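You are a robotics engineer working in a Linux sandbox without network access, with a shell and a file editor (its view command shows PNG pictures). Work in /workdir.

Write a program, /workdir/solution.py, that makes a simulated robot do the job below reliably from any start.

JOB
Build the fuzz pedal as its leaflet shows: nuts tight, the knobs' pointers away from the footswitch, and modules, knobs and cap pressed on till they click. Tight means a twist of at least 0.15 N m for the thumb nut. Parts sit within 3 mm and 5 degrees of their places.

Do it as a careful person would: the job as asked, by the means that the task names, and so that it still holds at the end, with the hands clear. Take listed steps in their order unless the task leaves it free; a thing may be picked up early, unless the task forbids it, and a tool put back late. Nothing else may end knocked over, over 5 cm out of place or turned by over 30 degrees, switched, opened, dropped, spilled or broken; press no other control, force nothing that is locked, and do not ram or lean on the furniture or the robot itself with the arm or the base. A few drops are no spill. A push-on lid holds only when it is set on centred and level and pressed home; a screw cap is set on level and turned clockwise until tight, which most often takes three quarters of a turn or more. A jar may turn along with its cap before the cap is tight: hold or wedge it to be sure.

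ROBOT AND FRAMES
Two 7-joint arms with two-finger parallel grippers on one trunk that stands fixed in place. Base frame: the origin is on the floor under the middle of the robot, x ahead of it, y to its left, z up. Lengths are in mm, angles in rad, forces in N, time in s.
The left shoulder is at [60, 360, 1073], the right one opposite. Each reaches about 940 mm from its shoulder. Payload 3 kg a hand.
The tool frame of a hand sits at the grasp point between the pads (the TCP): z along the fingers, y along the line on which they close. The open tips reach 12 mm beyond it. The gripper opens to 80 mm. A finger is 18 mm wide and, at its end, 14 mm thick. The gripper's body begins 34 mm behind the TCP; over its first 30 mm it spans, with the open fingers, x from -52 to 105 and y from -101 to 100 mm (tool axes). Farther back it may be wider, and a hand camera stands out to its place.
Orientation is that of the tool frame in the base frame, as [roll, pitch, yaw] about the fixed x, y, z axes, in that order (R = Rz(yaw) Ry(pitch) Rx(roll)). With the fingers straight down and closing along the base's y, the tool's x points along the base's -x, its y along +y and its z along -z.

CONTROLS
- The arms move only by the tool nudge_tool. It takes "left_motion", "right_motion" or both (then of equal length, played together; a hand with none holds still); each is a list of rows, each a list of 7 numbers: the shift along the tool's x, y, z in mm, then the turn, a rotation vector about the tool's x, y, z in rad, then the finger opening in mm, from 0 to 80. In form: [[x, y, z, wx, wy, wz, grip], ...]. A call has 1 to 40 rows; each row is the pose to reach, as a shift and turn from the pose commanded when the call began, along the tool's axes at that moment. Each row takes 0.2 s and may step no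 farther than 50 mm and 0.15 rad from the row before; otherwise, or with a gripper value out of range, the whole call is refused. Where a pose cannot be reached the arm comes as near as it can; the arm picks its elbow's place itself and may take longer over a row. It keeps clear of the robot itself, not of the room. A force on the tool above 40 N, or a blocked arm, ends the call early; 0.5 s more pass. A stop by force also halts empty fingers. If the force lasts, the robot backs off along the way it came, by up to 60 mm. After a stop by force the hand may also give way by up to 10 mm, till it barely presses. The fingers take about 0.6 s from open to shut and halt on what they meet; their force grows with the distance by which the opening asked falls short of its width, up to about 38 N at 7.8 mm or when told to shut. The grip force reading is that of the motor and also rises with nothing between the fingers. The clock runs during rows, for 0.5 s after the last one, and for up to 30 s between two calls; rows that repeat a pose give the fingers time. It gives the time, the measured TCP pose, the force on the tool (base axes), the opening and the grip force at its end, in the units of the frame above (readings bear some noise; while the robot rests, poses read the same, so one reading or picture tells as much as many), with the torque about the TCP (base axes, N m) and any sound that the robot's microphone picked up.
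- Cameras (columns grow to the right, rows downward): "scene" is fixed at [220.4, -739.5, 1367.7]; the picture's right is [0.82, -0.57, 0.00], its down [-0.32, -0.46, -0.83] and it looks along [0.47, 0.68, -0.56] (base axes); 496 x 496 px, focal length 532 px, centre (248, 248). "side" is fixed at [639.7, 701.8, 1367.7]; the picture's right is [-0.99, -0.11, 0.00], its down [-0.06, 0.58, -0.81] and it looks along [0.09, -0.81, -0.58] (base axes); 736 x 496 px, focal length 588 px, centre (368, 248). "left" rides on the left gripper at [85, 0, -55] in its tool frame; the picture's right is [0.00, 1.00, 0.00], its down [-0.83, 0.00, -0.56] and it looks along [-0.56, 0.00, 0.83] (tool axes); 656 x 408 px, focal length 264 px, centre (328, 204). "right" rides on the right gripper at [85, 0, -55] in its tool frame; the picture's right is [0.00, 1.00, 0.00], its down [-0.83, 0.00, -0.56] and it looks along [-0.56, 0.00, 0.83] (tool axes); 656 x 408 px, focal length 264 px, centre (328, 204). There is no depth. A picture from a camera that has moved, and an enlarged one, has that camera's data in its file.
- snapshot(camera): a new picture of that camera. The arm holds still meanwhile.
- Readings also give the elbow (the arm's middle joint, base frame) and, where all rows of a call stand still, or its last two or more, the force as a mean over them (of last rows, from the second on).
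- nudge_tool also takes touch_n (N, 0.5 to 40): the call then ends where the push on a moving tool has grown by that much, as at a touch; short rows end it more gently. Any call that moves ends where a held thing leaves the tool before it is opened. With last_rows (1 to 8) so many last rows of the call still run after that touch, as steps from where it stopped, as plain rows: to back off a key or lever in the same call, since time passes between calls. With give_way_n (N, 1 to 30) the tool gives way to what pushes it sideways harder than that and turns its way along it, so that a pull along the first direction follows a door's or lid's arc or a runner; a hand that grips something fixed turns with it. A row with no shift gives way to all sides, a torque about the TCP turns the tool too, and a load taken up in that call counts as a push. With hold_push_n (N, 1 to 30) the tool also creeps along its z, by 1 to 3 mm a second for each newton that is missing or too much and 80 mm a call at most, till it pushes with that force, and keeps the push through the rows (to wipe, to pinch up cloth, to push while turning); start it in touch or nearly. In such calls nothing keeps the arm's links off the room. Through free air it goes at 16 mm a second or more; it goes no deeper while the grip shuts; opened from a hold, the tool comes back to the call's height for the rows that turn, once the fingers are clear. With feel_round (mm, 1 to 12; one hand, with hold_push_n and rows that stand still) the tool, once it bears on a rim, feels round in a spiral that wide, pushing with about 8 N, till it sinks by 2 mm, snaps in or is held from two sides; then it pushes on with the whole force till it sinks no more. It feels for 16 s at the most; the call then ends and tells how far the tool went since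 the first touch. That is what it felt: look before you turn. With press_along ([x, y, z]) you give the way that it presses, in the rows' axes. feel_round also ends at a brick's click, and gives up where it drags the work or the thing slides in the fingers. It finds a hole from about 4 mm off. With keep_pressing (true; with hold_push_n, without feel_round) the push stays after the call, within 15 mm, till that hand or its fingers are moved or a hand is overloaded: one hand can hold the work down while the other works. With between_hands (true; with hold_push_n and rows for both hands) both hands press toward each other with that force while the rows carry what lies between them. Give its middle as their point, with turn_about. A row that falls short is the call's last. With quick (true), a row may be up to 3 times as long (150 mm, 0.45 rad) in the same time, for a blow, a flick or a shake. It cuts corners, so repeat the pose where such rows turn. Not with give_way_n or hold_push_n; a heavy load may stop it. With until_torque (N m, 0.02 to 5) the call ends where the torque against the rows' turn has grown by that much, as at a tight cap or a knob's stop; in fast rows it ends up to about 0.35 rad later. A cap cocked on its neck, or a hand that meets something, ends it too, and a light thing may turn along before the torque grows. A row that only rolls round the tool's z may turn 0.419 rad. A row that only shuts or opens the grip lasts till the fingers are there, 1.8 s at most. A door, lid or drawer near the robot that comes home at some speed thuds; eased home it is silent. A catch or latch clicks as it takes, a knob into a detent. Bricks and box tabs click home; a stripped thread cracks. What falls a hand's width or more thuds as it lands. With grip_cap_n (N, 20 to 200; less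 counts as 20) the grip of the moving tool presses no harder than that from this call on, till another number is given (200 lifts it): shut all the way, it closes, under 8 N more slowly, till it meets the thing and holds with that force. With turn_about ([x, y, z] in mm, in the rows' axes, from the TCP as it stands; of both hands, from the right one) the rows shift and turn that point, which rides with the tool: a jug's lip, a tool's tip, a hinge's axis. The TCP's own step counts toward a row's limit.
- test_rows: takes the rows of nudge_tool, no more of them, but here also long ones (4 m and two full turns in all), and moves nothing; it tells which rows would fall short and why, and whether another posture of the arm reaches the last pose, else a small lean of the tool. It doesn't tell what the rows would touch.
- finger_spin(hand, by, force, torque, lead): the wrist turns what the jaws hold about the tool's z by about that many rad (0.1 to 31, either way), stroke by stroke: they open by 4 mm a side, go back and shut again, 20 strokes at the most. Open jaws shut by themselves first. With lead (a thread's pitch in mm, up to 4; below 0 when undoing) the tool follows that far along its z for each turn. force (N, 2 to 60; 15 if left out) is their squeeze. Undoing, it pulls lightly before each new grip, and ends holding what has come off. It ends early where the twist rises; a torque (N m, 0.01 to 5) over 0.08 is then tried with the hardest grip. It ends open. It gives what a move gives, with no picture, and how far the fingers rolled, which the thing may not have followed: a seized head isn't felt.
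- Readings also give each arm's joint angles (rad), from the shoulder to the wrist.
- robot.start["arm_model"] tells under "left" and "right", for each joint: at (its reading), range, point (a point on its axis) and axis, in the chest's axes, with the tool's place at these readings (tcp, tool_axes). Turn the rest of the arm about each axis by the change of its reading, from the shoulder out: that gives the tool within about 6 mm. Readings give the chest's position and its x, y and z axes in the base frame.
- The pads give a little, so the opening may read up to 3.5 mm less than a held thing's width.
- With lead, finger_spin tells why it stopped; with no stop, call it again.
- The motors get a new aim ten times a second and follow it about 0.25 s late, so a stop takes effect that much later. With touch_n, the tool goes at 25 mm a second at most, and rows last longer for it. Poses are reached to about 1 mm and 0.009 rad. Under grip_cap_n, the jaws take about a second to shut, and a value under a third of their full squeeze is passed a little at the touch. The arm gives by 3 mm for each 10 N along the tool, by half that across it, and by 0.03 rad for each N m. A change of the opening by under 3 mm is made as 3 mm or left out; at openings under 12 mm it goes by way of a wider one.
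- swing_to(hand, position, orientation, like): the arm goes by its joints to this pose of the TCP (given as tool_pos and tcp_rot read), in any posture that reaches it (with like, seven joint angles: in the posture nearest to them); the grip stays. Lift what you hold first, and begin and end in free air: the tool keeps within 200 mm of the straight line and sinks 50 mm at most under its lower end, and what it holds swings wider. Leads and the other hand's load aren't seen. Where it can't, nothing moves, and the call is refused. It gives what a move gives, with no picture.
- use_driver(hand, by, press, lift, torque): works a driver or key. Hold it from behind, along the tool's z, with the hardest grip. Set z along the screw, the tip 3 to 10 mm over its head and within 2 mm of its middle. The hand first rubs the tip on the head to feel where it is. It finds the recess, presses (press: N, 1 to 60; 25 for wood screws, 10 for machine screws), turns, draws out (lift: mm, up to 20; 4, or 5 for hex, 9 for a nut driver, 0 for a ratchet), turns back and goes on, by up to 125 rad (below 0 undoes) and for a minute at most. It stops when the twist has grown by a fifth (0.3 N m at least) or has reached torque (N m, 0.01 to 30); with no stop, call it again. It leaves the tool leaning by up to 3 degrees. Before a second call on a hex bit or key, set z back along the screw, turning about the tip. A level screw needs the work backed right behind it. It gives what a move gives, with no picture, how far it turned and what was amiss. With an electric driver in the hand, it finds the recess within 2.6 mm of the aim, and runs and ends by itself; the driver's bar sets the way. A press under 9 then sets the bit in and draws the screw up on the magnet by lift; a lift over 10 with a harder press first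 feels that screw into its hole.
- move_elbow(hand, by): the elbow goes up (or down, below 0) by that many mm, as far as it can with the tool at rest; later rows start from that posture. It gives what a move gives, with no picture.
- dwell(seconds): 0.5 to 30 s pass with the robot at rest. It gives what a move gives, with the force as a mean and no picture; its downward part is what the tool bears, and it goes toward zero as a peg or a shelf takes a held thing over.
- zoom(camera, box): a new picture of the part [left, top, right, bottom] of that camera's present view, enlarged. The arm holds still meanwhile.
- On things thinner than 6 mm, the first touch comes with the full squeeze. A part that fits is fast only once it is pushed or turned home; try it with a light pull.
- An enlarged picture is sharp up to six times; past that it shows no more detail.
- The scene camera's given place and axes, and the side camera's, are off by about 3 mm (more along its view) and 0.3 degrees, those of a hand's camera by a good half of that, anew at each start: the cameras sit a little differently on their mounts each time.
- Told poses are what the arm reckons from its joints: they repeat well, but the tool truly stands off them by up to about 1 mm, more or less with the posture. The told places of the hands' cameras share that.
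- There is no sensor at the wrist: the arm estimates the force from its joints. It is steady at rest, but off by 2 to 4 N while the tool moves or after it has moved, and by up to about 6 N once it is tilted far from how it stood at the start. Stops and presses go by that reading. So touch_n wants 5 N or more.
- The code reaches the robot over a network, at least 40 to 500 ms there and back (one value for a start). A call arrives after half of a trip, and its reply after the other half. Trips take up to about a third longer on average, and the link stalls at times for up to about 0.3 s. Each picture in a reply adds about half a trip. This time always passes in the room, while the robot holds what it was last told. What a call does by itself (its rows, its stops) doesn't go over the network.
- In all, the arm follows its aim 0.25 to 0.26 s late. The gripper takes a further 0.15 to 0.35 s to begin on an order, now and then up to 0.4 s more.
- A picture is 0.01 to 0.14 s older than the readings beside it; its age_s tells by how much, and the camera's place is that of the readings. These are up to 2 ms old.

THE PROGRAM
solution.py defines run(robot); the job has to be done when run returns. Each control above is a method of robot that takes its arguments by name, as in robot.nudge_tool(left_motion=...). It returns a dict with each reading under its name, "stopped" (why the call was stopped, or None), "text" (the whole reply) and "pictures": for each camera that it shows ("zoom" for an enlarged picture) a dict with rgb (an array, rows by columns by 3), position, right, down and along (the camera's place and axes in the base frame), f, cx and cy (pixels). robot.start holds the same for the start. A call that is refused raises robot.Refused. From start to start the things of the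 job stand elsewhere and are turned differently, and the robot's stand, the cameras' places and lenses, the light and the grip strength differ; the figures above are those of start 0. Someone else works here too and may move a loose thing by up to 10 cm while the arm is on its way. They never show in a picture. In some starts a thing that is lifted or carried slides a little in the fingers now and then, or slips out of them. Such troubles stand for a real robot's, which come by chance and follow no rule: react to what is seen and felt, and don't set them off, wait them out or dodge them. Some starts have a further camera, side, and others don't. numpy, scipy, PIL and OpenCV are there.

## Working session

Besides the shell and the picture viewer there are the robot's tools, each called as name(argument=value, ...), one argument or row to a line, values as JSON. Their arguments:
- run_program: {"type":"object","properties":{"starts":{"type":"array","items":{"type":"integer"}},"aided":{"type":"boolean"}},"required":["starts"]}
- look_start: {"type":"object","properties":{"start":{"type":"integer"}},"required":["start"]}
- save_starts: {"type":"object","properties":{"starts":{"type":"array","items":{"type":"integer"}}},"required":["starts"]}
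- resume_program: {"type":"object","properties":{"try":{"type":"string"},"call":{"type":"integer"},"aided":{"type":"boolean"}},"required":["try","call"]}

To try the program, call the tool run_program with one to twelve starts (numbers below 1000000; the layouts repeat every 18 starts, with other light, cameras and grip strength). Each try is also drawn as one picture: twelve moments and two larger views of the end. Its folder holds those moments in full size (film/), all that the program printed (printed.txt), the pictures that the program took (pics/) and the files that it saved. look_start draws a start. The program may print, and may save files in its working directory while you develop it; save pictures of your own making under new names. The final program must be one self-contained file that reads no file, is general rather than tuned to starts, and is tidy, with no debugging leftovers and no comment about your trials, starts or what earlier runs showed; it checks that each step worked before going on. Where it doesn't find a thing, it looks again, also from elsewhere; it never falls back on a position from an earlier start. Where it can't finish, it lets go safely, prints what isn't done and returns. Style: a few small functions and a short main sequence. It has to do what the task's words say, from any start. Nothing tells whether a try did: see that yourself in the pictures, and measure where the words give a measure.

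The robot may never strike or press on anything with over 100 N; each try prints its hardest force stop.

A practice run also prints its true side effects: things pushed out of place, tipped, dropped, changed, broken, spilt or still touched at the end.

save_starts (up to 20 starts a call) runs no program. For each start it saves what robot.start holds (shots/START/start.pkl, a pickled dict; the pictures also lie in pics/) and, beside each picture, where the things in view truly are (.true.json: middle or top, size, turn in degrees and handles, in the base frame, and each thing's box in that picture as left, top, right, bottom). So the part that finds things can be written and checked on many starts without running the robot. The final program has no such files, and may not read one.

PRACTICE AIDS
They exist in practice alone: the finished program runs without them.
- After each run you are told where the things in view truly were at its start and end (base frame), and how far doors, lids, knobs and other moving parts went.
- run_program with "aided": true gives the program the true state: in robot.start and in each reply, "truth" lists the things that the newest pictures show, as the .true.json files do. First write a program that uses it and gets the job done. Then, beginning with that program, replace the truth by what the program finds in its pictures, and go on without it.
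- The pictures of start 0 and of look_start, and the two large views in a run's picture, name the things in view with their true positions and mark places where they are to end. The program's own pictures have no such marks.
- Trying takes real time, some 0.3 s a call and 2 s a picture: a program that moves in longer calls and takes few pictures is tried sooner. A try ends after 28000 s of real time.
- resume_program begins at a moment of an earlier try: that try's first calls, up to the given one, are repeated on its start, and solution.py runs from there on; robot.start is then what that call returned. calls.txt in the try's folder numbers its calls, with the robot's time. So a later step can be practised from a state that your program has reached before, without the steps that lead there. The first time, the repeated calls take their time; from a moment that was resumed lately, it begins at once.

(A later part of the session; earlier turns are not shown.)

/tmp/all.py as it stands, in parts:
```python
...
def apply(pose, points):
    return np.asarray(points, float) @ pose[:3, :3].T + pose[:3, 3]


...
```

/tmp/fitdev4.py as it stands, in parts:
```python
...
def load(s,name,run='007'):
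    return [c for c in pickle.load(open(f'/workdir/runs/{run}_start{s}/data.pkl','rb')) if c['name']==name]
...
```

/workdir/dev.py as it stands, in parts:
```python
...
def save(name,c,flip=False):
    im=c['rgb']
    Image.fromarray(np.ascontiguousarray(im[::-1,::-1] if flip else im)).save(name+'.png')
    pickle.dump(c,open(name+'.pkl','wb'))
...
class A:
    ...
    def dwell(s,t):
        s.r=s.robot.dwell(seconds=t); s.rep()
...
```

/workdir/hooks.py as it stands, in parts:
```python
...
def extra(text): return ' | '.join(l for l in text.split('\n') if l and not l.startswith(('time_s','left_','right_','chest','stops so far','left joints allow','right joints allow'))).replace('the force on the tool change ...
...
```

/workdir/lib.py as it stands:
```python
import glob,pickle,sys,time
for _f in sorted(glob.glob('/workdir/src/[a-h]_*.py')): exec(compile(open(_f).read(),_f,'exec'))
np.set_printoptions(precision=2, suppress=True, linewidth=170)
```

resume_program(
  try="052_start76",
  call=301,
  aided=true,
)

```text
start 76: the program ran to its end; ended at 704 s after 40 calls; force stops 1, the hardest at 40 N; side effects: fz nut0 is still touched; picture: runs/053_start76/film.png
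truly, at the start (base frame, mm): nine volt battery middle [663.0, 370.0, 757.0], turned -69.0 degrees; circuit board middle [889.0, 325.0, 777.0], turned 168.0 degrees; pedal lid middle [820.0, -181.0, 767.0], turned -176.0 degrees; red clipping module middle [643.0, -52.0, 754.0], turned 169.0 degrees; yellow clipping module middle [658.0, -134.0, 754.0], turned -37.0 degrees; thumb nut middle [735.0, 270.0, 754.0], turned 115.0 degrees; thumb nut middle [816.0, 180.0, 754.0], turned -120.0 degrees; pedal knob middle [782.0, -69.0, 756.0], turned 160.0 degrees; pedal knob middle [724.0, -74.0, 756.0], turned 162.0 degrees; pedal knob middle [739.0, -283.0, 756.0], turned 15.0 degrees; footswitch cap middle [615.0, 62.0, 754.0], turned 93.0 degrees; pedal board middle [753.0, 36.0, 748.0], turned -90.0 degrees; pedal case middle [808.0, 36.0, 776.0], turned -90.0 degrees
truly, at the end (base frame, mm): nine volt battery middle [660.0, 64.0, 763.0], turned -92.0 degrees; circuit board middle [691.0, 26.0, 782.0], turned -92.0 degrees; pedal lid middle [689.0, 27.0, 798.0], turned -92.0 degrees; red clipping module middle [706.0, 47.0, 771.0], turned 88.0 degrees; yellow clipping module middle [704.0, 5.0, 771.0], turned -92.0 degrees; thumb nut middle [693.0, 86.0, 798.0], turned 86.0 degrees; thumb nut middle [816.0, 179.0, 754.0], turned -120.0 degrees; pedal knob middle [782.0, -70.0, 756.0], turned 160.0 degrees; pedal knob middle [724.0, -75.0, 756.0], turned 162.0 degrees; pedal knob middle [739.0, -284.0, 756.0], turned 15.0 degrees; footswitch cap middle [603.0, 111.0, 754.0], turned 1.0 degrees; pedal case middle [689.0, 26.0, 776.0], turned -92.0 degrees; pedal board middle [753.0, 35.0, 748.0], turned -90.0 degrees; pedal leaflet middle [1094.0, -37.0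, 873.0], turned -98.0 degrees
rn [694.2  87.7 806.5] F [-0.9, 0.4, 0.5] T -0.2 gap 23.4 q -0.251  [-92.0]
up [694.1  87.7 806.5] F [0.1, 1.4, 1.0] T -0.14 gap 23.4 q -0.246  [-92.0]
open [694.1  87.7 806.5] F [-1.2, -0.2, 0.1] T -0.12 gap 33.7 q -0.244  [-92.0]
back [693.9  87.4 806.6] F [-2.9, 0.5, -1.6] T 0.01 gap 33.7 q 0.22  [-92.0]
shut [693.9  87.8 806.7] F [-2.8, 2.0, -1.0] T -0.18 gap 23.8 q 0.22  [-92.0]
push 2.5 [693.8  87.9 806.4] F [-4.9, 2.6, 2.6] T -0.15 gap 23.8 q 0.22  [-92.0]
 turn [693.9  87.8 806.3] F [-3.4, 1.9, 2.8] T 0.14 gap 23.8 q 0.178  [-92.0]
 turn [694.1  87.7 806.2] F [-3.0, 3.1, 3.1] T 0.1 gap 23.4 q 0.12  [-92.0]
 turn [694.1  87.6 806.2] F [-1.6, 1.9, 3.6] T 0.02 gap 23.1 q 0.07  [-92.0]
 turn [694.2  87.6 806.1] F [-2.1, 1.7, 2.5] T -0.06 gap 22.8 q 0.01  [-92.0]
 unturn [694.2  87.8 806.1] F [1.7, 2.1, 1.8] T -0.27 gap 22.8 q 0.218  [-92.0]
up [693.3  87.5 806.4] F [-0.5, 2.1, -1.2] T -0.12 gap 22.8 q 0.222  [-92.0]
open [693.8  87.7 806.9] F [-1.6, -0.1, -1.6] T -0.08 gap 32.7 q 0.229  [-92.0]
back [693.5  87.6 807.1] F [-0.1, 0.1, 1.1] T 0.04 gap 32.7 q 0.684  [-92.0]
shut [693.7  87.9 807.1] F [0.4, 1.0, 0.8] T 0.19 gap 23.4 q 0.688  [-92.0]
push 5 [693.9  88.1 806.7] F [-2.4, 1.4, 9.4] T 0.25 gap 23.4 q 0.688  [-92.0]
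 turn [693.9  88.  806.6] F [-1.5, 1.0, 8.9] T 0.32 gap 23.4 q 0.642  [-92.0]
 turn [694.   87.9 806.6] F [-0.9, 1.5, 8.7] T 0.26 gap 23.4 q 0.592  [-92.0]
 turn [694.   87.8 806.6] F [-1.1, 1.2, 8.9] T 0.33 gap 23.4 q 0.543  [-92.0]
 turn [694.   87.7 806.6] F [-1.0, 0.9, 8.8] T 0.37 gap 23.4 q 0.492  [-92.0]
 unturn [695.   87.9 805.8] F [-3.3, 2.9, 7.1] T -0.4 gap 22.4 q 0.677  [-92.0]
up [694.1  88.2 806.3] F [-0.3, 2.2, -1.5] T 0.04 gap 22.4 q 0.688  [-92.0]
open [693.9  87.6 806.6] F [-0.7, 0.2, -2.0] T 0.01 gap 33.3 q 0.689  [-91.0]
back [694.   87.7 806.7] F [-1.3, -0.3, 1.1] T -0.15 gap 33.3 q 1.155  [-91.0]
shut [693.8  88.1 806.4] F [-0.6, 0.1, 0.3] T -0.06 gap 23.8 q 1.159  [-92.0]
push 8 [694.1  88.2 805.9] F [-4.5, 2.6, 11.4] T 0.02 gap 23.8 q 1.159  [-92.0]
 turn [694.2  87.9 806. ] F [-7.3, 5.3, 13.0] T 0.4 gap 23.8 q 1.114  [-92.0]
 turn [694.   87.6 805.7] F [-6.2, 4.9, 12.7] T 0.2 gap 23.8 q 1.065  [-92.0]
 turn [694.3  87.7 805.3] F [-5.3, 4.2, 12.3] T 0.14 gap 24.1 q 1.009  [-92.0]
 turn [694.3  87.5 805. ] F [-7.0, 5.0, 11.5] T 0.17 gap 24.1 q 0.948  [-92.0]
 unturn [694.2  88.  804.2] F [-3.9, 2.1, 8.5] T -0.28 gap 23.4 q 1.154  [-92.0]
up [693.7  88.1 804.8] F [-1.8, 0.6, 0.4] T -0.13 gap 23.4 q 1.161  [-92.0]
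```

```bash
cd /workdir && cat runs/053_start76/printed.txt | head -12 | cut -c1-150; cat > exp.py <<'E'
def run(robot):
    def show(tag,r): say(tag,np.round(r['left_tool_pos'],1),'F',r['left_wrist_force'],'T',r['left_ft_torque'][2],'gap',r['left_finger_gap'],'q',r['left_joint angles'][-1],(r['stopped'] or '')[:40],[(t['yaw']) for t in r.get('truth') or [] if t['name']=='pedal lid' or t['name']=='thumb nut' and t['centre'][2]>790])
    def go(tag,rows,**k): show(tag,robot.nudge_tool(left_motion=[[0,0,d,0,0,t,g] for d,t,g in rows],**k))
    def mean():
        rs=[robot.dwell(seconds=0.5) for _ in range(6)]; say('     mean T',np.mean([r['left_ft_torque'][2] for r in rs]).round(3),np.std([r['left_ft_torque'][2] for r in rs]).round(3))
    show('start',robot.start); say(robot.start['text'])
    go('open',[(0,0,33)]*3); go('back',[(0,-np.pi/6*s,33) for s in (.5,1,1.5,2,2.5,3,3,3)]); go('shut',[(0,0,0)]*3); mean()
    go('push',[(5,0,0)]*4); mean()
    for i in range(12): go(' turn',[(0,0.04*(j+1),0) for j in range(3)]); mean()
    say(robot.dwell(seconds=3)['text'])
E
```

```text
start [693.6  87.6 807.3] F [0.7, -0.3, -0.9] T 0.0 gap 22.4 q -0.716  [-91.0]
open [693.4  87.4 806.3] F [-1.1, -0.1, -0.6] T 0.07 gap 33.3 q -0.714  [-91.0]
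back [693.6  87.9 806.6] F [-2.1, -0.1, -2.2] T -0.1 gap 33.3 q -0.244  [-91.0]
shut [693.6  87.9 806.5] F [-1.0, 0.2, -2.2] T 0.06 gap 23.8 q -0.243  [-91.0]
push 0 [693.6  87.9 806.5] F [-1.8, -0.3, -2.2] T 0.13 gap 23.8 q -0.241  [-91.0]
 turn [693.9  88.3 806.7] F [-0.8, -1.0, -2.1] T 0.21 gap 23.8 q -0.288  [-92.0]
 turn [694.3  87.9 806.5] F [-0.8, 2.3, 0.1] T 0.07 gap 23.8 q -0.346  [-92.0]
 turn [693.9  88.3 806.6] F [1.9, 2.2, -0.7] T 0.22 gap 23.8 q -0.394  [-92.0]
 turn [693.7  88.4 806.4] F [-0.2, 4.6, -0.8] T 0.0 gap 23.8 q -0.447  [-92.0]
 unturn [694.2  87.7 806.5] F [-0.9, 0.4, 0.5] T -0.2 gap 23.4 q -0.251  [-92.0]
up [694.1  87.7 806.5] F [0.1, 1.4, 1.0] T -0.14 gap 23.4 q -0.246  [-92.0]
open [694.1  87.7 806.5] F [-1.2, -0.2, 0.1] T -0.12 gap 33.7 q -0.244  [-92.0]
```

resume_program(
  try="052_start76",
  call=301,
  aided=true,
)

```text
start 76: the program ran to its end; ended at 777 s after 101 calls; force stops 0; side effects: fz nut0 is still touched; picture: runs/054_start76/film.png
truly, at the start (base frame, mm): nine volt battery middle [663.0, 370.0, 757.0], turned -69.0 degrees; circuit board middle [889.0, 325.0, 777.0], turned 168.0 degrees; pedal lid middle [820.0, -181.0, 767.0], turned -176.0 degrees; red clipping module middle [643.0, -52.0, 754.0], turned 169.0 degrees; yellow clipping module middle [658.0, -134.0, 754.0], turned -37.0 degrees; thumb nut middle [735.0, 270.0, 754.0], turned 115.0 degrees; thumb nut middle [816.0, 180.0, 754.0], turned -120.0 degrees; pedal knob middle [782.0, -69.0, 756.0], turned 160.0 degrees; pedal knob middle [724.0, -74.0, 756.0], turned 162.0 degrees; pedal knob middle [739.0, -283.0, 756.0], turned 15.0 degrees; footswitch cap middle [615.0, 62.0, 754.0], turned 93.0 degrees; pedal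 board middle [753.0, 36.0, 748.0], turned -90.0 degrees; pedal case middle [808.0, 36.0, 776.0], turned -90.0 degrees
truly, at the end (base frame, mm): circuit board middle [684.0, 27.0, 782.0], turned -100.0 degrees; pedal lid middle [682.0, 28.0, 798.0], turned -100.0 degrees; thumb nut middle [694.0, 87.0, 797.0], turned 56.0 degrees; thumb nut middle [816.0, 179.0, 754.0], turned -120.0 degrees; pedal knob middle [782.0, -70.0, 756.0], turned 160.0 degrees; pedal knob middle [724.0, -75.0, 756.0], turned 162.0 degrees; pedal knob middle [739.0, -284.0, 756.0], turned 15.0 degrees; footswitch cap middle [603.0, 111.0, 754.0], turned 1.0 degrees; pedal case middle [682.0, 27.0, 776.0], turned -100.0 degrees; pedal board middle [753.0, 35.0, 748.0], turned -90.0 degrees; pedal leaflet middle [1094.0, -37.0, 873.0], turned -98.0 degrees
```

```bash
cd /workdir && cut -c1-250 runs/054_start76/log.txt
```

```text
[0 0s] start [693.5  87.6 807.5] F [0.7, -0.3, -0.9] T 0.0 gap 22.4 q -0.716  [-91.0, 90.0]
[0 0s] 4.59 times; it has an f, cx and cy of its own
[0 0s] open [693.3  87.4 806.4] F [-1.1, -0.1, -0.6] T 0.07 gap 33.3 q -0.714  [-91.0, 90.0]
[0 0s] back [693.4  87.5 807.3] F [-3.3, 1.4, -1.3] T -0.15 gap 33.3 q 0.684  [-91.0, 90.0]
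[0 0s] shut [693.4  87.9 807.2] F [-4.6, 3.5, -0.8] T 0.01 gap 22.4 q 0.684  [-91.0, 90.0]
[0 0s]      mean T -0.032 0.093
[0 0s] push [693.4  87.9 806.8] F [-8.0, 4.8, 7.2] T 0.03 gap 22.4 q 0.684  [-91.0, 90.0]
[0 0s]      mean T -0.077 0.077
[0 0s]  turn [693.7  88.  806.4] F [-6.5, 2.6, 9.5] T 0.39 gap 22.4 q 0.595  [-91.0, 85.0]
[0 0s]      mean T 0.093 0.097
[0 0s]  turn [694.3  87.9 806.3] F [-3.2, 1.7, 6.1] T 0.16 gap 22.4 q 0.49  [-91.0, 79.0]
[0 0s]      mean T -0.068 0.055
[0 0s]  turn [694.5  87.8 806.2] F [-3.5, 1.9, 4.8] T 0.58 gap 22.4 q 0.387  [-92.0, 73.0]
[0 0s]      mean T 0.117 0.053
[0 0s]  turn [694.6  87.6 805.9] F [-4.3, 1.5, 4.3] T 0.57 gap 22.8 q 0.284  [-92.0, 69.0]
[0 0s]      mean T 0.178 0.079
[0 0s]  turn [694.4  87.5 805.5] F [-2.2, -0.3, 6.6] T 0.2 gap 23.8 q 0.169  [-92.0, 68.0]
[0 0s]      mean T 0.02 0.099
[0 0s]  turn [694.1  87.5 805.2] F [-3.7, 0.4, 5.7] T 0.4 gap 23.8 q 0.059  [-92.0, 67.0]
[0 0s]      mean T 0.072 0.065
[0 0s]  turn [694.5  87.4 805.1] F [-1.1, -1.8, 4.1] T 0.3 gap 24.1 q -0.047  [-92.0, 66.0]
[0 0s]      mean T 0.143 0.105
[0 0s]  turn [694.4  87.4 804.8] F [-0.1, 1.4, 3.2] T 0.13 gap 23.8 q -0.155  [-92.0, 66.0]
[0 0s]      mean T -0.002 0.086
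[0 0s]  turn [694.3  87.4 804.5] F [-2.1, 0.8, 4.4] T -0.15 gap 22.8 q -0.267  [-92.0, 67.0]
[0 0s]      mean T -0.253 0.047
[0 0s]  turn [694.4  87.6 804. ] F [-2.3, 0.3, 4.2] T 0.35 gap 22.4 q -0.356  [-92.0, 68.0]
[0 0s]      mean T 0.075 0.089
[0 0s]  turn [694.1  86.9 804. ] F [0.1, -2.6, 2.4] T 0.75 gap 22.4 q -0.463  [-96.0, 63.0]
[0 0s]      mean T 0.423 0.067
[0 0s]  turn [694.3  87.4 803.9] F [1.5, -1.9, 1.6] T 0.42 gap 22.8 q -0.572  [-100.0, 57.0]
[0 0s]      mean T 0.25 0.07
[0 0s] time_s: 776.6
left_tool_pos: [693.9, 87.4, 803.8]
left_tcp_rot: [3.142, 0.007, 2.085]
left_wrist_force: [1.1, -1.4, 1.0]
left_mean force: [-0.14, -0.85, 2.49]
left_ft_torque: [0.17, -0.65, 0.29]
left_finger_gap: 22.4
left_grip_force: 44.5
left_joint angles: [0.297, 0.789, 0.126, 1.618, -0.124, 0.737, -0.578]
left_elbow: [327.2, 268.0, 1238.0]
right_tool_pos: [539.7, -429.4, 1000.7]
right_tcp_rot: [3.14, -0.002, -1.939]
right_wrist_force: [-0.2, 0.7, -0.3]
right_mean force: [-0.16, 0.74, -0.38]
right_ft_torque: [0.03, -0.06, -0.01]
right_finger_gap: 13.9
right_grip_force: 0.0
right_joint angles: [-0.016, -0.096, -0.127, 2.375, -0.017, 0.862, -1.333]
right_elbow: [110.9, -370.9, 1394.9]
chest position: [0.1, 0.0, 1073.0]
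chest axes: [[1.0, 0.0, 0.0], [0.0, 1.0, 0.0], [0.0, 0.0, 1.0]]
stops so far: 1, the hardest at 40 N
```

```bash
cd /workdir && for r in 019 020 021 022 023 024; do d=$(ls -d runs/${r}_*); echo "== $d"; wc -l $d/solution.py | cut -d' ' -f1; done; cat runs/021_start2/solution.py | cut -c1-260; cat runs/021_start2/log.txt runs/021_start2/printed.txt 2>/dev/null | cut -c1-330 | head -30
```

```text
== runs/019_start2
16
== runs/020_start2
16
== runs/021_start2
10
== runs/022_start2
20
== runs/023_start2
19
== runs/024_start2
21
exec(open('/workdir/lib.py').read()); exec(open('/workdir/hooks.py').read())
def run(robot):
    robot=Spy(robot); b=restore(robot); L,R=b.arms; LIMIT[0]=30
    arm=b.active; part=arm.held; owner=b.first('case'); z0=arm.pose[2,3]-5.12; arm.held=None
    for i in range(3):
        t=time.time()
        arm.read(robot.finger_spin(hand=arm.name,by=31,lead=0.8,torque=0.07)); say(time.time()-t,extra(arm.text),LAST['r']['right_ft_torque'],arm.gap,arm.stopped,[k for k in LAST['r']]); say('LEFT',arm.pose[2,3]-z0,ptxt(arm.pose))
        Image.fromarray(arm.close_up(apply(owner.pose@level(SEATS['nut'][1][0]),part.shape.corners),10).rgb).save(f'n{i}.png'); truth_now(0,'nut','case')
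        if 'rolled: 31' not in arm.text and 'rolled: 30' not in arm.text: break
    arm.opening=arm.gap; checkpoint(b,'spun')
[278 477s] RESTORED /workdir/cp/nuton_278_477.4.pkl
[279 537s] 156.14905667304993 fingers rolled: 15.533 | strokes: 6 [0.27, -0.08, 0.1] 35.8 None ['stopped', 'text', 'time_s', 'left_tool_pos', 'left_tcp_rot', 'left_wrist_force', 'left_mean force', 'left_ft_torque', 'left_finger_gap', 'left_grip_force', 'left_joint angles', 'left_elbow', 'right_tool_pos', 'right_tcp_rot', 'right_
[279 537s] LEFT 4.519999999999982 [693.32  62.87 810.51] yaw 48.7 lean 179.4
[280 537s]    truth thumb nut [695.0, 63.0, 800.0] -60.0 0 [794.0, 807.0]
[280 537s]    truth thumb nut [601.0, -84.0, 754.0] 101.0 0 [748.0, 761.0]
[280 537s]    truth pedal case [692.0, 3.0, 776.0] -91.0 0 [748.0, 804.0]
[280 537s] CHECKPOINT spun
```

```bash
cd /workdir && for r in 019 020 022 023; do d=$(ls -d runs/${r}_*); echo "== $d"; tail -n 14 $d/solution.py | cut -c1-240;  cat $d/log.txt $d/printed.txt 2>/dev/null | grep -v "^\[[0-9]* [0-9]*s\]   \(refind\|fit\|locate\)" | tail -n 22 | cut -c1-250; done
```

```text
== runs/019_start2
    robot=Spy(robot); b=restore(robot); L,R=b.arms; LIMIT[0]=70
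    case=b.first('case')
    for k in ('red','yellow','battery'): b.first(k).pose=case.pose@level(SEATS[k][1][0])
    b.reserved=finished_pedal(case.pose)
    arm,part,owner,hand=line_up(b,'lid',SEATS['lid'][1][0]); checkpoint(b,'lidover'); truth_now(0,'lid','case')
    arm.move(hand(-2),1,touch_n=6); say('LEFT',arm.pose[:3,3]-hand(0)[:3,3])
    if arm.pose[2,3]-hand(0)[2,3]>3: return
    b.release(arm); part.mounted=True; part.pose=case.pose@level(SEATS['lid'][1][0])
    arm.go(shifted(arm.pose,30*UP)); see_pedal(b,arm,part,apply(part.pose,part.shape.corners),1.5); truth_now(0,'lid','case'); checkpoint(b,'lid')
    arm,part,owner,hand=line_up(b,'nut',SEATS['nut'][1][0]); checkpoint(b,'nutover'); truth_now(0,'nut','case')
    arm.move(hand(-1),.5,touch_n=6); say('LEFT',arm.pose[:3,3]-hand(0)[:3,3]); checkpoint(b,'nuton')
    for i in range(3):
        arm.read(robot.finger_spin(hand=arm.name,by=6.28,lead=0.8)); say(arm.text); say('LEFT',arm.pose[:3,3]-hand(0)[:3,3])
        Image.fromarray(arm.close_up(apply(owner.pose@level(SEATS['nut'][1][0]),part.shape.corners),10).rgb).save(f'n{i}.png'); truth_now(0,'nut','case')
Traceback (most recent call last):
  File "solution.py", line 3, in run
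    robot=Spy(robot); b=restore(robot); L,R=b.arms; LIMIT[0]=70
                        ~~~~~~~^^^^^^^
  File "<string>", line 59, in restore
IndexError: list index out of range
== runs/020_start2
    robot=Spy(robot); b=restore(robot); L,R=b.arms; LIMIT[0]=70
    case=b.first('case')
    for k in ('red','yellow','battery'): b.first(k).pose=case.pose@level(SEATS[k][1][0])
    b.reserved=finished_pedal(case.pose)
    arm,part,owner,hand=line_up(b,'lid',SEATS['lid'][1][0]); checkpoint(b,'lidover'); truth_now(0,'lid','case')
    arm.move(hand(-2),1,touch_n=6); say('LEFT',arm.pose[:3,3]-hand(0)[:3,3])
    if arm.pose[2,3]-hand(0)[2,3]>3: return
    b.release(arm); part.mounted=True; part.pose=case.pose@level(SEATS['lid'][1][0])
    arm.go(shifted(arm.pose,30*UP)); see_pedal(b,arm,part,apply(part.pose,part.shape.corners),1.5); truth_now(0,'lid','case'); checkpoint(b,'lid')
    arm,part,owner,hand=line_up(b,'nut',SEATS['nut'][1][0]); checkpoint(b,'nutover'); truth_now(0,'nut','case')
    arm.move(hand(-1),.5,touch_n=6); say('LEFT',arm.pose[:3,3]-hand(0)[:3,3]); checkpoint(b,'nuton')
    for i in range(3):
        arm.read(robot.finger_spin(hand=arm.name,by=6.28,lead=0.8)); say(arm.text); say('LEFT',arm.pose[:3,3]-hand(0)[:3,3])
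        Image.fromarray(arm.close_up(apply(owner.pose@level(SEATS['nut'][1][0]),part.shape.corners),10).rgb).save(f'n{i}.png'); truth_now(0,'nut','case')
left_finger_gap: 19.1
left_grip_force: 0.2
left_joint angles: [-1.775, 0.714, 1.742, 2.311, -0.794, 1.134, -0.771]
left_elbow: [99.9, 569.1, 1320.9]
right_tool_pos: [694.8, 63.0, 809.5]
right_tcp_rot: [3.133, 0.018, -1.607]
right_wrist_force: [-0.3, -1.7, -1.1]
right_mean force: [-0.38, -1.62, -1.1]
right_ft_torque: [0.04, -0.21, 0.07]
right_finger_gap: 35.8
right_grip_force: 0.1
right_joint angles: [0.428, 1.037, 0.241, 1.157, -0.227, 0.972, -0.852]
right_elbow: [335.9, -212.0, 1165.1]
chest position: [0.2, 0.1, 1073.1]
chest axes: [[1.0, 0.0, 0.0], [0.0, 1.0, 0.0], [0.0, 0.0, 1.0]]
stops so far: 1, the hardest at 40 N
fingers rolled: 6.283
strokes: 4
[283 566s] LEFT [0.75 1.16 2.79]
[284 566s]    truth thumb nut [695.0, 64.0, 800.0] 110.0 0 [793.0, 806.0]
[284 566s]    truth thumb nut [601.0, -84.0, 754.0] 101.0 0 [748.0, 761.0]
[284 566s]    truth pedal case [692.0, 3.0, 776.0] -91.0 0 [748.0, 804.0]
== runs/022_start2
        v=arm.close_up(apply(nut.pose,sh.corners),6)
        nut.pose,m=best_fit(sh,[nut.pose@s for s in spins(3,12)],[v],[1.5,1.5,1.5,.005,.005,.2],2); truth_now(0,'case'); say([ (t['centre'],t['yaw'],t['foot_top_z']) for t in LAST['r']['truth'] if 'nut' in t['name'] and t['centre'][2]>780])
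    see(); arm.opening=33
    hands=[nut.pose@s@hand_pose((0,0,16.5),np.pi/2) for s in spins(12)]
    hands=[hand_pose(h[:3,3],yaw_of(h@DOWN)) for h in hands]
    start=min(hands,key=lambda h:abs(arm.wrist_turn(h)-2.3)); arm.go(start)
    for i in range(8):
        t=time.time(); ang=np.linspace(0,1.5*np.pi,13)
        rows=[[0,0,0,0,0,a,0] for a in ang]+[[0,0,0,0,0,a,33] for a in ang[::-1]]
        arm.read(robot.nudge_tool(right_motion=rows,hold_push_n=10,until_torque=0.2)); say(f'{time.time()-t:.0f}s',extra(arm.text),LAST['r']['right_ft_torque'],arm.force,arm.gap,arm.stopped); say('LEFT',arm.pose[2,3]-z0,ptxt(arm.pose),arm.w
        see()
        if arm.stopped: break
        arm.slack=frame(); arm.go(hand_pose(nut.pose[:3,3]+16.5*UP,yaw_of(start@DOWN)))
    checkpoint(b,'tight')
[280 537s] RESTORED /workdir/cp/spun_280_537.0.pkl
[281 537s]    truth pedal case [692.0, 3.0, 776.0] -91.0 0 [748.0, 804.0]
[281 537s] [([695.0, 63.0, 800.0], -60.0, [794.0, 807.0])]
[282 542s]     r 20 [694.29  61.4  808.91] e [ 0.63 -0.84 -0.52] [ 5. -5.  1.] F [-2.  -0.5 -2.7] g 33 32.8  
[283 547s]     r 21 [694.19  61.1  808.21] e [ 0.37 -0.32 -0.39] [ 5.  2. -1.] F [-2.2 -0.5 -1.3] g 33 32.8  
[284 554s] 23s stopped in row 15 (right hand): the force on the tool passed its limit at 40 N (the readings are from after the stop); the commanded pose is now the measured one [-0.02, -0.27, 0.07] [-1.8  0.  -0.5] 32.9 stopped in row 15 (right hand)
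[284 554s] LEFT -3.6838539748886205 [693.59  60.5  802.31] yaw -18.1 lean 179.9 -2.445599526588596
[285 554s]    truth pedal case [693.0, 2.0, 776.0] -91.0 0 [748.0, 804.0]
[285 554s] [([696.0, 63.0, 800.0], 31.0, [793.0, 806.0])]
[285 554s] CHECKPOINT tight
== runs/023_start2
    def see():
        v=arm.close_up(apply(nut.pose,sh.corners),6)
        nut.pose,m=best_fit(sh,[nut.pose@s for s in spins(3,12)],[v],[1.5,1.5,1.5,.005,.005,.2],2); truth_now(0,'case'); say([ (t['centre'],t['yaw'],t['foot_top_z']) for t in LAST['r']['truth'] if 'nut' in t['name'] and t['centre'][2]>780])
    see(); arm.opening=33
    hands=[nut.pose@s@hand_pose((0,0,16.5),np.pi/2) for s in spins(12)]
    hands=[hand_pose(h[:3,3],yaw_of(h@DOWN)) for h in hands]
    start=min(hands,key=lambda h:abs(arm.wrist_turn(h)-2.3)); arm.go(start)
    for i in range(8):
        t=time.time(); ang=np.linspace(0,1.5*np.pi,13)
        rows=[[0,0,0,0,0,0,0],[0,0,4,0,0,0,0]]+[[0,0,4,0,0,a,0] for a in ang]+[[0,0,0.6,0,0,ang[-1],0]]*2+[[0,0,0.6,0,0,a,33] for a in ang[::-1]]
        arm.read(robot.nudge_tool(right_motion=rows,until_torque=0.2)); say(f'{time.time()-t:.0f}s',extra(arm.text),LAST['r']['right_ft_torque'],arm.force,arm.gap,arm.stopped); say('LEFT',arm.pose[2,3]-z0,ptxt(arm.pose),arm.wrist_turn(arm.p
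        see()
        if arm.stopped: break
    checkpoint(b,'tight')
[283 547s]     r 20 [694.39  61.1  808.31] e [ 0.63 -0.08 -0.23] [ 4. -4. -0.] F [-1.1 -1.1 -1.2] g 33 32.8  
[284 555s] 27s  [0.05, -0.12, 0.05] [-1.3 -0.9 -1. ] 32.9 None
[284 555s] LEFT 1.5161460251113112 [694.29  60.6  807.51] yaw 162.8 lean 179.8 2.252984176292915
[285 555s]    truth pedal case [692.0, 2.0, 776.0] -91.0 0 [748.0, 804.0]
[285 555s] [([695.0, 63.0, 800.0], 31.0, [793.0, 806.0])]
[286 564s] 26s  [-0.08, -0.31, 0.12] [-1.8  0.7 -1.2] 32.9 None
[286 564s] LEFT 1.3749465267640062 [693.71  61.24 807.36] yaw 163.7 lean 179.7 2.2481430118363184
[287 564s]    truth pedal case [692.0, 2.0, 776.0] -90.0 0 [748.0, 804.0]
[287 564s] [([694.0, 63.0, 799.0], 121.0, [793.0, 806.0])]
[288 572s] 19s  [-0.37, -0.12, 0.05] [0.1 1.9 0.4] 32.9 None
[288 572s] LEFT 0.44885539714516653 [694.18  60.84 806.44] yaw -176.2 lean 179.8 2.2547611759395405
[289 572s]    truth pedal case [692.0, 2.0, 776.0] -91.0 0 [748.0, 804.0]
[289 572s] [([695.0, 62.0, 798.0], -148.0, [792.0, 805.0])]
[290 581s] 23s  [0.02, -0.21, -0.07] [-1.3 -1.2 -1.8] 32.9 None
[290 581s] LEFT -0.07888339068313144 [694.21  61.17 805.91] yaw -115.6 lean 179.8 2.254321829680066
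[291 581s]    truth pedal case [692.0, 1.0, 776.0] -91.0 0 [748.0, 804.0]
[291 581s] [([695.0, 62.0, 798.0], -57.0, [791.0, 804.0])]
[292 586s] 14s stopped in row 12 (right hand): the torque grew by the amount asked; the commanded pose is now the measured one [-0.02, 0.02, 0.14] [ 0.1 -0.2 -1.1] 23.9 stopped in row 12 (right hand): the torque grew by the amount asked; the commande
[292 586s] LEFT -0.15137939413182266 [694.78  60.52 805.84] yaw 18.0 lean 179.7 -0.41141961975210517
[293 586s]    truth pedal case [693.0, 2.0, 776.0] -91.0 0 [748.0, 804.0]
[293 586s] [([695.0, 62.0, 797.0], 151.0, [791.0, 804.0])]
[293 586s] CHECKPOINT tight
```

```bash
cd /workdir && cat > exp.py <<'E'
def run(robot):
    data=[]
    def ang(r):
        t=r['truth']; lid=[x['yaw'] for x in t if x['name']=='pedal lid'][0]; nut=[x['yaw'] for x in t if x['name']=='thumb nut' and x['centre'][2]>790][0]
        return (181-(nut-lid)+180)%360-180,lid
    def go(rows,**k): return robot.nudge_tool(left_motion=[[0,0,d,0,0,t,g] for d,t,g in rows],**k)
    go([(0,0,33)]*3); go([(0,-np.pi/6*s,33) for s in (.5,1,1.5,2,2,2)]); r=go([(0,0,0)]*3)
    for p in range(6):
        a,_=ang(r); r=go([(0,t,0) for t in np.linspace(0,-np.radians(a+60+p),10)]); go([(0,.05,0)])
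        for i in range(32):
            r=go([(0,0.035,0),(0,0.07,0)]); a,lid=ang(r); data.append((p,a,lid,r['left_ft_torque'][2],r['left_finger_gap'],r['left_wrist_force'][2],r['left_joint angles'][-1]))
            if a>=16 or i>3 and lid<data[-4][2]-3: break
    np.save('curve.npy',data)
E
```

```text
(no output)
```

resume_program(
  try="052_start76",
  call=301,
  aided=true,
)

```text
start 76: the program ran to its end; ended at 786 s after 113 calls; force stops 0; side effects: fz nut0 is still touched; picture: runs/055_start76/film.png
truly, at the start (base frame, mm): nine volt battery middle [663.0, 370.0, 757.0], turned -69.0 degrees; circuit board middle [889.0, 325.0, 777.0], turned 168.0 degrees; pedal lid middle [820.0, -181.0, 767.0], turned -176.0 degrees; red clipping module middle [643.0, -52.0, 754.0], turned 169.0 degrees; yellow clipping module middle [658.0, -134.0, 754.0], turned -37.0 degrees; thumb nut middle [735.0, 270.0, 754.0], turned 115.0 degrees; thumb nut middle [816.0, 180.0, 754.0], turned -120.0 degrees; pedal knob middle [782.0, -69.0, 756.0], turned 160.0 degrees; pedal knob middle [724.0, -74.0, 756.0], turned 162.0 degrees; pedal knob middle [739.0, -283.0, 756.0], turned 15.0 degrees; footswitch cap middle [615.0, 62.0, 754.0], turned 93.0 degrees; pedal board middle [753.0, 36.0, 748.0], turned -90.0 degrees; pedal case middle [808.0, 36.0, 776.0], turned -90.0 degrees
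truly, at the end (base frame, mm): circuit board middle [658.0, 37.0, 782.0], turned -125.0 degrees; pedal lid middle [657.0, 39.0, 798.0], turned -125.0 degrees; thumb nut middle [693.0, 87.0, 797.0], turned 57.0 degrees; thumb nut middle [816.0, 179.0, 754.0], turned -120.0 degrees; pedal knob middle [782.0, -69.0, 756.0], turned 160.0 degrees; pedal knob middle [724.0, -74.0, 756.0], turned 162.0 degrees; pedal knob middle [739.0, -283.0, 756.0], turned 15.0 degrees; footswitch cap middle [603.0, 111.0, 754.0], turned 1.0 degrees; pedal case middle [657.0, 39.0, 776.0], turned -125.0 degrees; pedal board middle [753.0, 35.0, 748.0], turned -90.0 degrees; pedal leaflet middle [1094.0, -37.0, 873.0], turned -98.0 degrees
```

```bash
cd /workdir && python - <<'E'
import numpy as np
d=np.load('runs/055_start76/curve.npy')
for p in range(6):
    e=d[d[:,0]==p]; print(p,' '.join(f'{a:.0f}:{t:.2f}' for _,a,l,t,*_ in e),'lid',e[0,2],e[-1,2],'gap',e[-1,4],'Fz',e[:,5].mean().round(1))
for lo in range(-60,24,6):
    e=d[(d[:,1]>=lo)&(d[:,1]<lo+6)]
    if len(e): print(lo,len(e),e[:,3].mean().round(3),e[:,3].std().round(3))
E
```

```text
0 -54:-0.06 -50:-0.18 -46:-0.10 -42:-0.18 -38:-0.11 -34:-0.08 -30:-0.07 -27:0.02 -25:-0.11 -26:-0.09 -26:0.01 -22:0.12 -19:-0.07 -15:0.06 -11:0.23 -8:-0.08 -5:-0.03 -4:0.06 -2:0.12 lid -91.0 -96.0 gap 22.4 Fz -0.3
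1 -51:-0.12 -47:-0.12 -43:-0.13 -39:-0.03 -35:0.03 -31:-0.15 -27:-0.03 -23:0.06 -20:0.06 -16:0.00 -13:0.15 -10:0.04 -6:0.26 -5:0.10 lid -95.0 -100.0 gap 22.4 Fz -0.7
2 -55:0.10 -50:0.13 -47:0.04 -42:-0.03 -39:0.01 -35:0.04 -30:0.05 -27:0.07 -22:0.04 -18:-0.16 -15:0.01 -12:0.13 -9:0.02 -5:0.12 -3:0.14 -2:0.26 lid -100.0 -107.0 gap 22.4 Fz -1.1
3 -54:-0.01 -50:-0.04 -46:-0.01 -42:0.12 -38:0.13 -34:-0.03 -30:0.00 -26:0.10 -22:-0.01 -18:0.08 -14:0.02 -11:-0.02 -8:0.17 -5:0.13 -2:0.17 -2:0.08 lid -106.0 -112.0 gap 22.4 Fz -1.2
4 -55:0.00 -51:-0.10 -47:-0.13 -43:-0.01 -39:0.01 -35:0.06 -31:0.02 -27:-0.04 -24:0.04 -20:-0.03 -16:0.18 -13:0.15 -9:0.17 -5:0.23 -3:0.22 -2:0.06 lid -112.0 -118.0 gap 22.4 Fz -0.5
5 -57:0.02 -53:0.06 -49:0.08 -45:0.04 -41:0.06 -37:0.01 -33:0.12 -29:-0.01 -25:0.07 -21:0.03 -18:0.04 -14:0.03 -11:0.10 -7:0.18 -4:0.16 -2:0.23 -1:0.17 lid -118.0 -125.0 gap 22.4 Fz -0.6
-60 3 0.04 0.043
-54 9 -0.027 0.096
-48 8 -0.053 0.07
-42 10 -0.001 0.09
-36 8 0.001 0.08
-30 13 -0.002 0.062
-24 9 0.027 0.053
-18 11 0.051 0.089
-12 10 0.094 0.095
-6 17 0.146 0.077
```

```bash
cd /workdir && cat > exp.py <<'E'
def run(robot):
    data=[]; last=[robot.start]
    def ang(r):
        t=r['truth']; lid=[x['yaw'] for x in t if x['name']=='pedal lid'][0]; nut=[x['yaw'] for x in t if x['name']=='thumb nut' and x['centre'][2]>790][0]
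        return (181-(nut-lid)+180)%360-180,lid,nut
    def go(rows,**k): last[0]=robot.nudge_tool(left_motion=[[0,0,d,0,0,t,g] for d,t,g in rows],**k); return last[0]
    def regrip(want):
        r=go([(0,0,33)]*2); dz=r['left_tool_pos'][2]-807.5
        turn=np.radians(r['left_tcp_rot'][2]*180/np.pi-ang(r)[2]-PH[0]); turn=(turn+np.pi/12)%(np.pi/6)-np.pi/12
        turn+=np.round((r['left_joint angles'][-1]-turn-want)/(np.pi/6))*np.pi/6
        go([(dz,t,33) for t in np.linspace(0,turn,16)]+[(dz,turn,33)]); return go([(0,0,0)]*2)
    r=go([(0,0,0)]*2); PH=[np.degrees(r['left_tcp_rot'][2])-ang(r)[2]]
    def loosen(to):
        for _ in range(4):
            if ang(last[0])[0]<to+8: break
            r=regrip(-.3); go([(8,0,0)]*2+[(8,t,0) for t in np.linspace(0,-np.radians(ang(r)[0]-to),12)])
    for p in range(3):
        loosen(-40); r=regrip(1); r=go([(9,0,0)]*3); s=f'curve gap {r["left_finger_gap"]} '
        for i in range(18):
            r=go([(0.3,0.035,0),(0.3,0.07,0)]); a,lid,_=ang(r); s+=f' {a:.0f}:{r["left_ft_torque"][2]:.2f}/{r["left_wrist_force"][2]:.0f}'
        say(s,'lid',lid,'gap',r['left_finger_gap'],extra(r['text']))
    for thr in (.3,.4,.5,.6)*4:
        loosen(-40); r=regrip(1); a0,l0,_=ang(r); q=r['left_joint angles'][-1]
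        r=go([(9,0,0)]*2+[(9+2*t,t,0) for t in np.arange(0,1.5,.05)],until_torque=thr); a,l,_=ang(r)
        say('thr',thr,'a',a0,'>',a,'lid',l-l0,'rolled',round(np.degrees(q-r['left_joint angles'][-1])),'gap',r['left_finger_gap'],'z',r['left_tool_pos'][2],'F',r['left_wrist_force'][2],extra(r['text'])[:90])
E
```

```text
(no output)
```

resume_program(
  try="052_start76",
  call=301,
  aided=true,
)

```text
start 76: the program ran to its end; ended at 1805 s after 431 calls; force stops 31, the hardest at 50 N; side effects: fz lid is still touched; picture: runs/056_start76/film.png
truly, at the start (base frame, mm): nine volt battery middle [663.0, 370.0, 757.0], turned -69.0 degrees; circuit board middle [889.0, 325.0, 777.0], turned 168.0 degrees; pedal lid middle [820.0, -181.0, 767.0], turned -176.0 degrees; red clipping module middle [643.0, -52.0, 754.0], turned 169.0 degrees; yellow clipping module middle [658.0, -134.0, 754.0], turned -37.0 degrees; thumb nut middle [735.0, 270.0, 754.0], turned 115.0 degrees; thumb nut middle [816.0, 180.0, 754.0], turned -120.0 degrees; pedal knob middle [782.0, -69.0, 756.0], turned 160.0 degrees; pedal knob middle [724.0, -74.0, 756.0], turned 162.0 degrees; pedal knob middle [739.0, -283.0, 756.0], turned 15.0 degrees; footswitch cap middle [615.0, 62.0, 754.0], turned 93.0 degrees; pedal board middle [753.0, 36.0, 748.0], turned -90.0 degrees; pedal case middle [808.0, 36.0, 776.0], turned -90.0 degrees
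truly, at the end (base frame, mm): circuit board middle [734.0, 57.0, 782.0], turned -87.0 degrees; pedal lid middle [732.0, 56.0, 798.0], turned -88.0 degrees; thumb nut middle [732.0, 117.0, 797.0], turned 124.0 degrees; thumb nut middle [818.0, 179.0, 754.0], turned -120.0 degrees; pedal knob middle [784.0, -70.0, 756.0], turned 160.0 degrees; pedal knob middle [727.0, -75.0, 756.0], turned 162.0 degrees; pedal knob middle [741.0, -284.0, 756.0], turned 15.0 degrees; footswitch cap middle [593.0, 112.0, 754.0], turned -20.0 degrees; pedal case middle [732.0, 56.0, 776.0], turned -88.0 degrees; pedal board middle [758.0, 35.0, 748.0], turned -90.0 degrees; pedal leaflet middle [1094.0, -37.0, 873.0], turned -98.0 degrees
```

```bash
cd /workdir && cut -c8-400 runs/056_start76/log.txt | sort -s -k1,2
```

```text
curve gap 22.8  -56:0.00/23 -51:0.12/21 -51:0.04/3 -46:-0.08/3 -42:-0.17/3 -38:-0.11/3 -34:0.01/2 -30:0.07/1 -27:0.22/4 -24:0.16/5 -20:0.23/5 -16:0.23/8 -13:0.35/8 -9:0.01/8 -6:0.12/8 -7:0.08/-0 -7:-0.03/2 -7:-0.05/2 lid -86.0 gap 0.0 
curve gap 6.6  -8:-0.09/24 -8:-0.16/24 -8:0.14/24 -8:0.22/26 -8:0.40/26 -8:0.34/25 -8:0.18/26 -7:0.20/28 -7:0.29/27 -7:0.15/28 -7:0.16/29 -7:0.13/31 -7:0.07/30 -7:-0.01/30 -7:0.04/32 -7:0.05/30 -7:-0.05/30 -7:0.04/33 lid -84.0 gap 6.6 
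curve gap 5.0  -9:0.12/14 -9:0.11/13 -9:-0.13/13 -9:-0.23/14 -9:-0.12/15 -9:-0.19/15 -9:-0.14/16 -9:-0.13/16 -9:-0.21/16 -9:-0.11/14 -9:-0.04/14 -9:-0.08/16 -9:-0.10/16 -9:0.05/17 -9:-0.08/16 -9:0.12/18 -9:0.01/18 -9:0.02/18 lid -87.0 gap 5.0 
thr 0.3 a -12.0 > -12.0 lid 0.0 rolled 21 gap 6.6 z 803.3 F 3.0 stopped in row 13 (left hand): the torque grew by the amount asked
thr 0.3 a -26.0 > -26.0 lid 0.0 rolled 6 gap 6.3 z 803.0 F 6.7 stopped in row 7 (left hand): the force on the tool passed its limit at 40 N (the readings
thr 0.3 a -28.0 > -29.0 lid -1.0 rolled 10 gap 6.6 z 803.1 F 2.5 stopped in row 8 (left hand): the torque grew by the amount asked
thr 0.3 a -30.0 > -31.0 lid -1.0 rolled 0 gap 0.0 z 802.9 F 3.2 stopped in row 3 (left hand): the force on the tool passed its limit at 40 N (the readings
thr 0.4 a -15.0 > -15.0 lid 0.0 rolled 19 gap 0.0 z 803.0 F 2.5 stopped in row 12 (left hand): the torque grew by the amount asked
thr 0.4 a -27.0 > -27.0 lid 0.0 rolled 74 gap 6.3 z 802.7 F 23.8 
thr 0.4 a -29.0 > -29.0 lid 0.0 rolled 74 gap 0.0 z 803.1 F 16.0 
thr 0.4 a -30.0 > -30.0 lid 0.0 rolled 26 gap 6.6 z 803.2 F 4.8 stopped in row 14 (left hand): the torque grew by the amount asked
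thr 0.5 a -22.0 > -21.0 lid 1.0 rolled 0 gap 9.6 z 803.1 F 6.4 stopped in row 2 (left hand): the force on the tool passed its limit at 46 N (the readings
thr 0.5 a -28.0 > -28.0 lid 0.0 rolled 74 gap 5.0 z 804.2 F 15.8 
thr 0.5 a -29.0 > -29.0 lid 0.0 rolled 74 gap 6.3 z 802.8 F 20.4 
thr 0.5 a -31.0 > -31.0 lid 0.0 rolled 76 gap 5.0 z 804.4 F 11.9 
thr 0.6 a -24.0 > -24.0 lid 0.0 rolled 74 gap 6.6 z 803.0 F 22.3 
thr 0.6 a -28.0 > -29.0 lid -1.0 rolled 75 gap 6.3 z 802.8 F 25.8 
thr 0.6 a -30.0 > -30.0 lid 0.0 rolled 75 gap 6.3 z 802.8 F 22.5 
thr 0.6 a -30.0 > -31.0 lid -1.0 rolled 54 gap 0.0 z 803.1 F 4.9 stopped in row 26 (left hand): the force on the tool passed its limit at 40 N (the reading
```

```bash
cd /workdir && cat > exp.py <<'E'
def run(robot):
    last=[robot.start]
    def nutof(r): return [x for x in r['truth'] if x['name']=='thumb nut' and x['centre'][2]>790][0]
    def ang(r):
        lid=[x['yaw'] for x in r['truth'] if x['name']=='pedal lid'][0]; nut=nutof(r)['yaw']
        return (181-(nut-lid)+180)%360-180,lid,nut
    def go(rows,xy=(0,0),**k):
        last[0]=r=robot.nudge_tool(left_motion=[[*xy,d,0,0,t,g] for d,t,g in rows],**k)
        if rows[-1][2]==0 and r['left_finger_gap']<20 or 'force' in (r['stopped'] or ''): say('ABORT',extra(r['text']),r['left_finger_gap']); go([(0,0,33)]*2); raise SystemExit
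        return r
    def regrip(want):
        r=go([(0,0,33)]*2); R=Rotation.from_euler('xyz',r['left_tcp_rot']); d=R.inv().apply(np.array(nutof(r)['centre'])+OFF-r['left_tool_pos'])
        turn=np.radians(r['left_tcp_rot'][2]*180/np.pi-ang(r)[2]-PH); turn=(turn+np.pi/12)%(np.pi/6)-np.pi/12
        turn+=np.round((r['left_joint angles'][-1]-turn-want)/(np.pi/6))*np.pi/6
        go([(d[2],t,33) for t in np.linspace(0,turn,12)]+[(d[2],turn,33)],d[:2]); return go([(0,0,0)]*2)
    OFF=np.array(last[0]['left_tool_pos'])-nutof(last[0])['centre']+(0,0,.3)
    r=go([(0,0,0)]*2); PH=np.degrees(r['left_tcp_rot'][2])-ang(r)[2]
    def loosen(to):
        for _ in range(4):
            if ang(last[0])[0]<to+8: break
            r=regrip(-.3); go([(5,0,0)]*2+[(5,t,0) for t in np.linspace(0,-np.radians(ang(r)[0]-to),12)])
    for thr,push in ((.3,5),(.4,5),(.5,5),(.3,7),(.4,7),(.5,7),(.6,7))*3:
        loosen(-40); r=regrip(1); a0,l0,_=ang(r); q=r['left_joint angles'][-1]; z=r['left_tool_pos'][2]; g=r['left_finger_gap']
        r=go([(push,0,0)]*2+[(push,t,0) for t in np.arange(0,1.4,.05)],until_torque=thr); a,l,_=ang(r)
        say('thr',thr,push,'a',a0,'>',a,'lid',l-l0,'rolled',round(np.degrees(q-r['left_joint angles'][-1])),'gap',g,r['left_finger_gap'],'dz',round(r['left_tool_pos'][2]-z,1),'F',r['left_wrist_force'][2],'T',r['left_ft_torque'][2],extra(r['text'])[:90])
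    for p in range(3):
        loosen(-40); r=regrip(1); r=go([(6,0,0)]*3); s=f'curve gap {r["left_finger_gap"]} '
        for i in range(17):
            r=go([(0,0.04,0),(0,0.08,0)]); a,lid,_=ang(r); s+=f' {a:.0f}:{r["left_ft_torque"][2]:.2f}/{r["left_wrist_force"][2]:.0f}'
        say(s,'lid',lid,'gap',r['left_finger_gap'],extra(r['text']))
    go([(0,0,33)]*2)
E
```

```text
(no output)
```

resume_program(
  try="052_start76",
  call=301,
  aided=true,
)

```text
start 76: the program ran to its end; ended at 1012 s after 134 calls; force stops 0; side effects: fz lid is still touched; picture: runs/057_start76/film.png
truly, at the start (base frame, mm): nine volt battery middle [663.0, 370.0, 757.0], turned -69.0 degrees; circuit board middle [889.0, 325.0, 777.0], turned 168.0 degrees; pedal lid middle [820.0, -181.0, 767.0], turned -176.0 degrees; red clipping module middle [643.0, -52.0, 754.0], turned 169.0 degrees; yellow clipping module middle [658.0, -134.0, 754.0], turned -37.0 degrees; thumb nut middle [735.0, 270.0, 754.0], turned 115.0 degrees; thumb nut middle [816.0, 180.0, 754.0], turned -120.0 degrees; pedal knob middle [782.0, -69.0, 756.0], turned 160.0 degrees; pedal knob middle [724.0, -74.0, 756.0], turned 162.0 degrees; pedal knob middle [739.0, -283.0, 756.0], turned 15.0 degrees; footswitch cap middle [615.0, 62.0, 754.0], turned 93.0 degrees; pedal board middle [753.0, 36.0, 748.0], turned -90.0 degrees; pedal case middle [808.0, 36.0, 776.0], turned -90.0 degrees
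truly, at the end (base frame, mm): circuit board middle [670.0, -1.0, 782.0], turned -86.0 degrees; pedal lid middle [668.0, 0.0, 798.0], turned -85.0 degrees; thumb nut middle [666.0, 60.0, 798.0], turned -169.0 degrees; thumb nut middle [817.0, 179.0, 754.0], turned -120.0 degrees; pedal knob middle [783.0, -70.0, 756.0], turned 160.0 degrees; pedal knob middle [723.0, -79.0, 756.0], turned 173.0 degrees; pedal knob middle [740.0, -284.0, 756.0], turned 15.0 degrees; footswitch cap middle [603.0, 111.0, 754.0], turned 1.0 degrees; pedal case middle [669.0, -1.0, 776.0], turned -86.0 degrees; pedal board middle [754.0, 34.0, 748.0], turned -90.0 degrees; pedal leaflet middle [1094.0, -37.0, 873.0], turned -98.0 degrees
```

```bash
cd /workdir && cut -c8-400 runs/057_start76/log.txt | sort -s -k1,3
```

```text
ABORT stopped in row 15 (left hand): the torque grew by the amount asked 0.0
thr 0.3 5 a -38.0 > -20.0 lid 0.0 rolled 28 gap 23.8 22.4 dz -0.6 F 2.7 T -0.02 stopped in row 15 (left hand): the torque grew by the amount asked
thr 0.3 5 a -43.0 > -11.0 lid 0.0 rolled 38 gap 23.4 22.4 dz 0.1 F -1.1 T -0.27 stopped in row 19 (left hand): the torque grew by the amount asked
thr 0.3 7 a -41.0 > -1.0 lid 0.0 rolled 47 gap 23.8 22.4 dz 0.3 F 0.5 T 0.01 stopped in row 23 (left hand): the torque grew by the amount asked
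thr 0.3 7 a -43.0 > 4.0 lid 0.0 rolled 51 gap 23.8 22.4 dz -0.5 F 0.4 T -0.39 stopped in row 25 (left hand): the torque grew by the amount asked
thr 0.4 5 a -41.0 > -24.0 lid 0.0 rolled 25 gap 23.8 22.4 dz -0.3 F 1.2 T 0.16 stopped in row 15 (left hand): the torque grew by the amount asked
thr 0.4 5 a -43.0 > 5.0 lid 0.0 rolled 53 gap 23.8 22.4 dz 0.1 F -0.1 T -0.3 stopped in row 26 (left hand): the torque grew by the amount asked
thr 0.4 7 a -40.0 > -6.0 lid 0.0 rolled 42 gap 23.8 22.4 dz -0.3 F -1.2 T -0.25 stopped in row 21 (left hand): the torque grew by the amount asked
thr 0.5 5 a -42.0 > 5.0 lid 0.0 rolled 53 gap 23.8 22.4 dz 0.0 F -0.5 T -0.18 stopped in row 26 (left hand): the torque grew by the amount asked
thr 0.5 5 a -63.0 > -28.0 lid 0.0 rolled 30 gap 22.8 22.4 dz 0.2 F -0.7 T 0.06 stopped in row 16 (left hand): the torque grew by the amount asked
thr 0.5 7 a -40.0 > -3.0 lid 0.0 rolled 45 gap 23.8 22.4 dz -0.2 F 0.1 T -0.13 stopped in row 22 (left hand): the torque grew by the amount asked
thr 0.6 7 a -41.0 > -9.0 lid -1.0 rolled 41 gap 23.8 22.4 dz -0.2 F -0.4 T 0.16 stopped in row 20 (left hand): the torque grew by the amount asked
```

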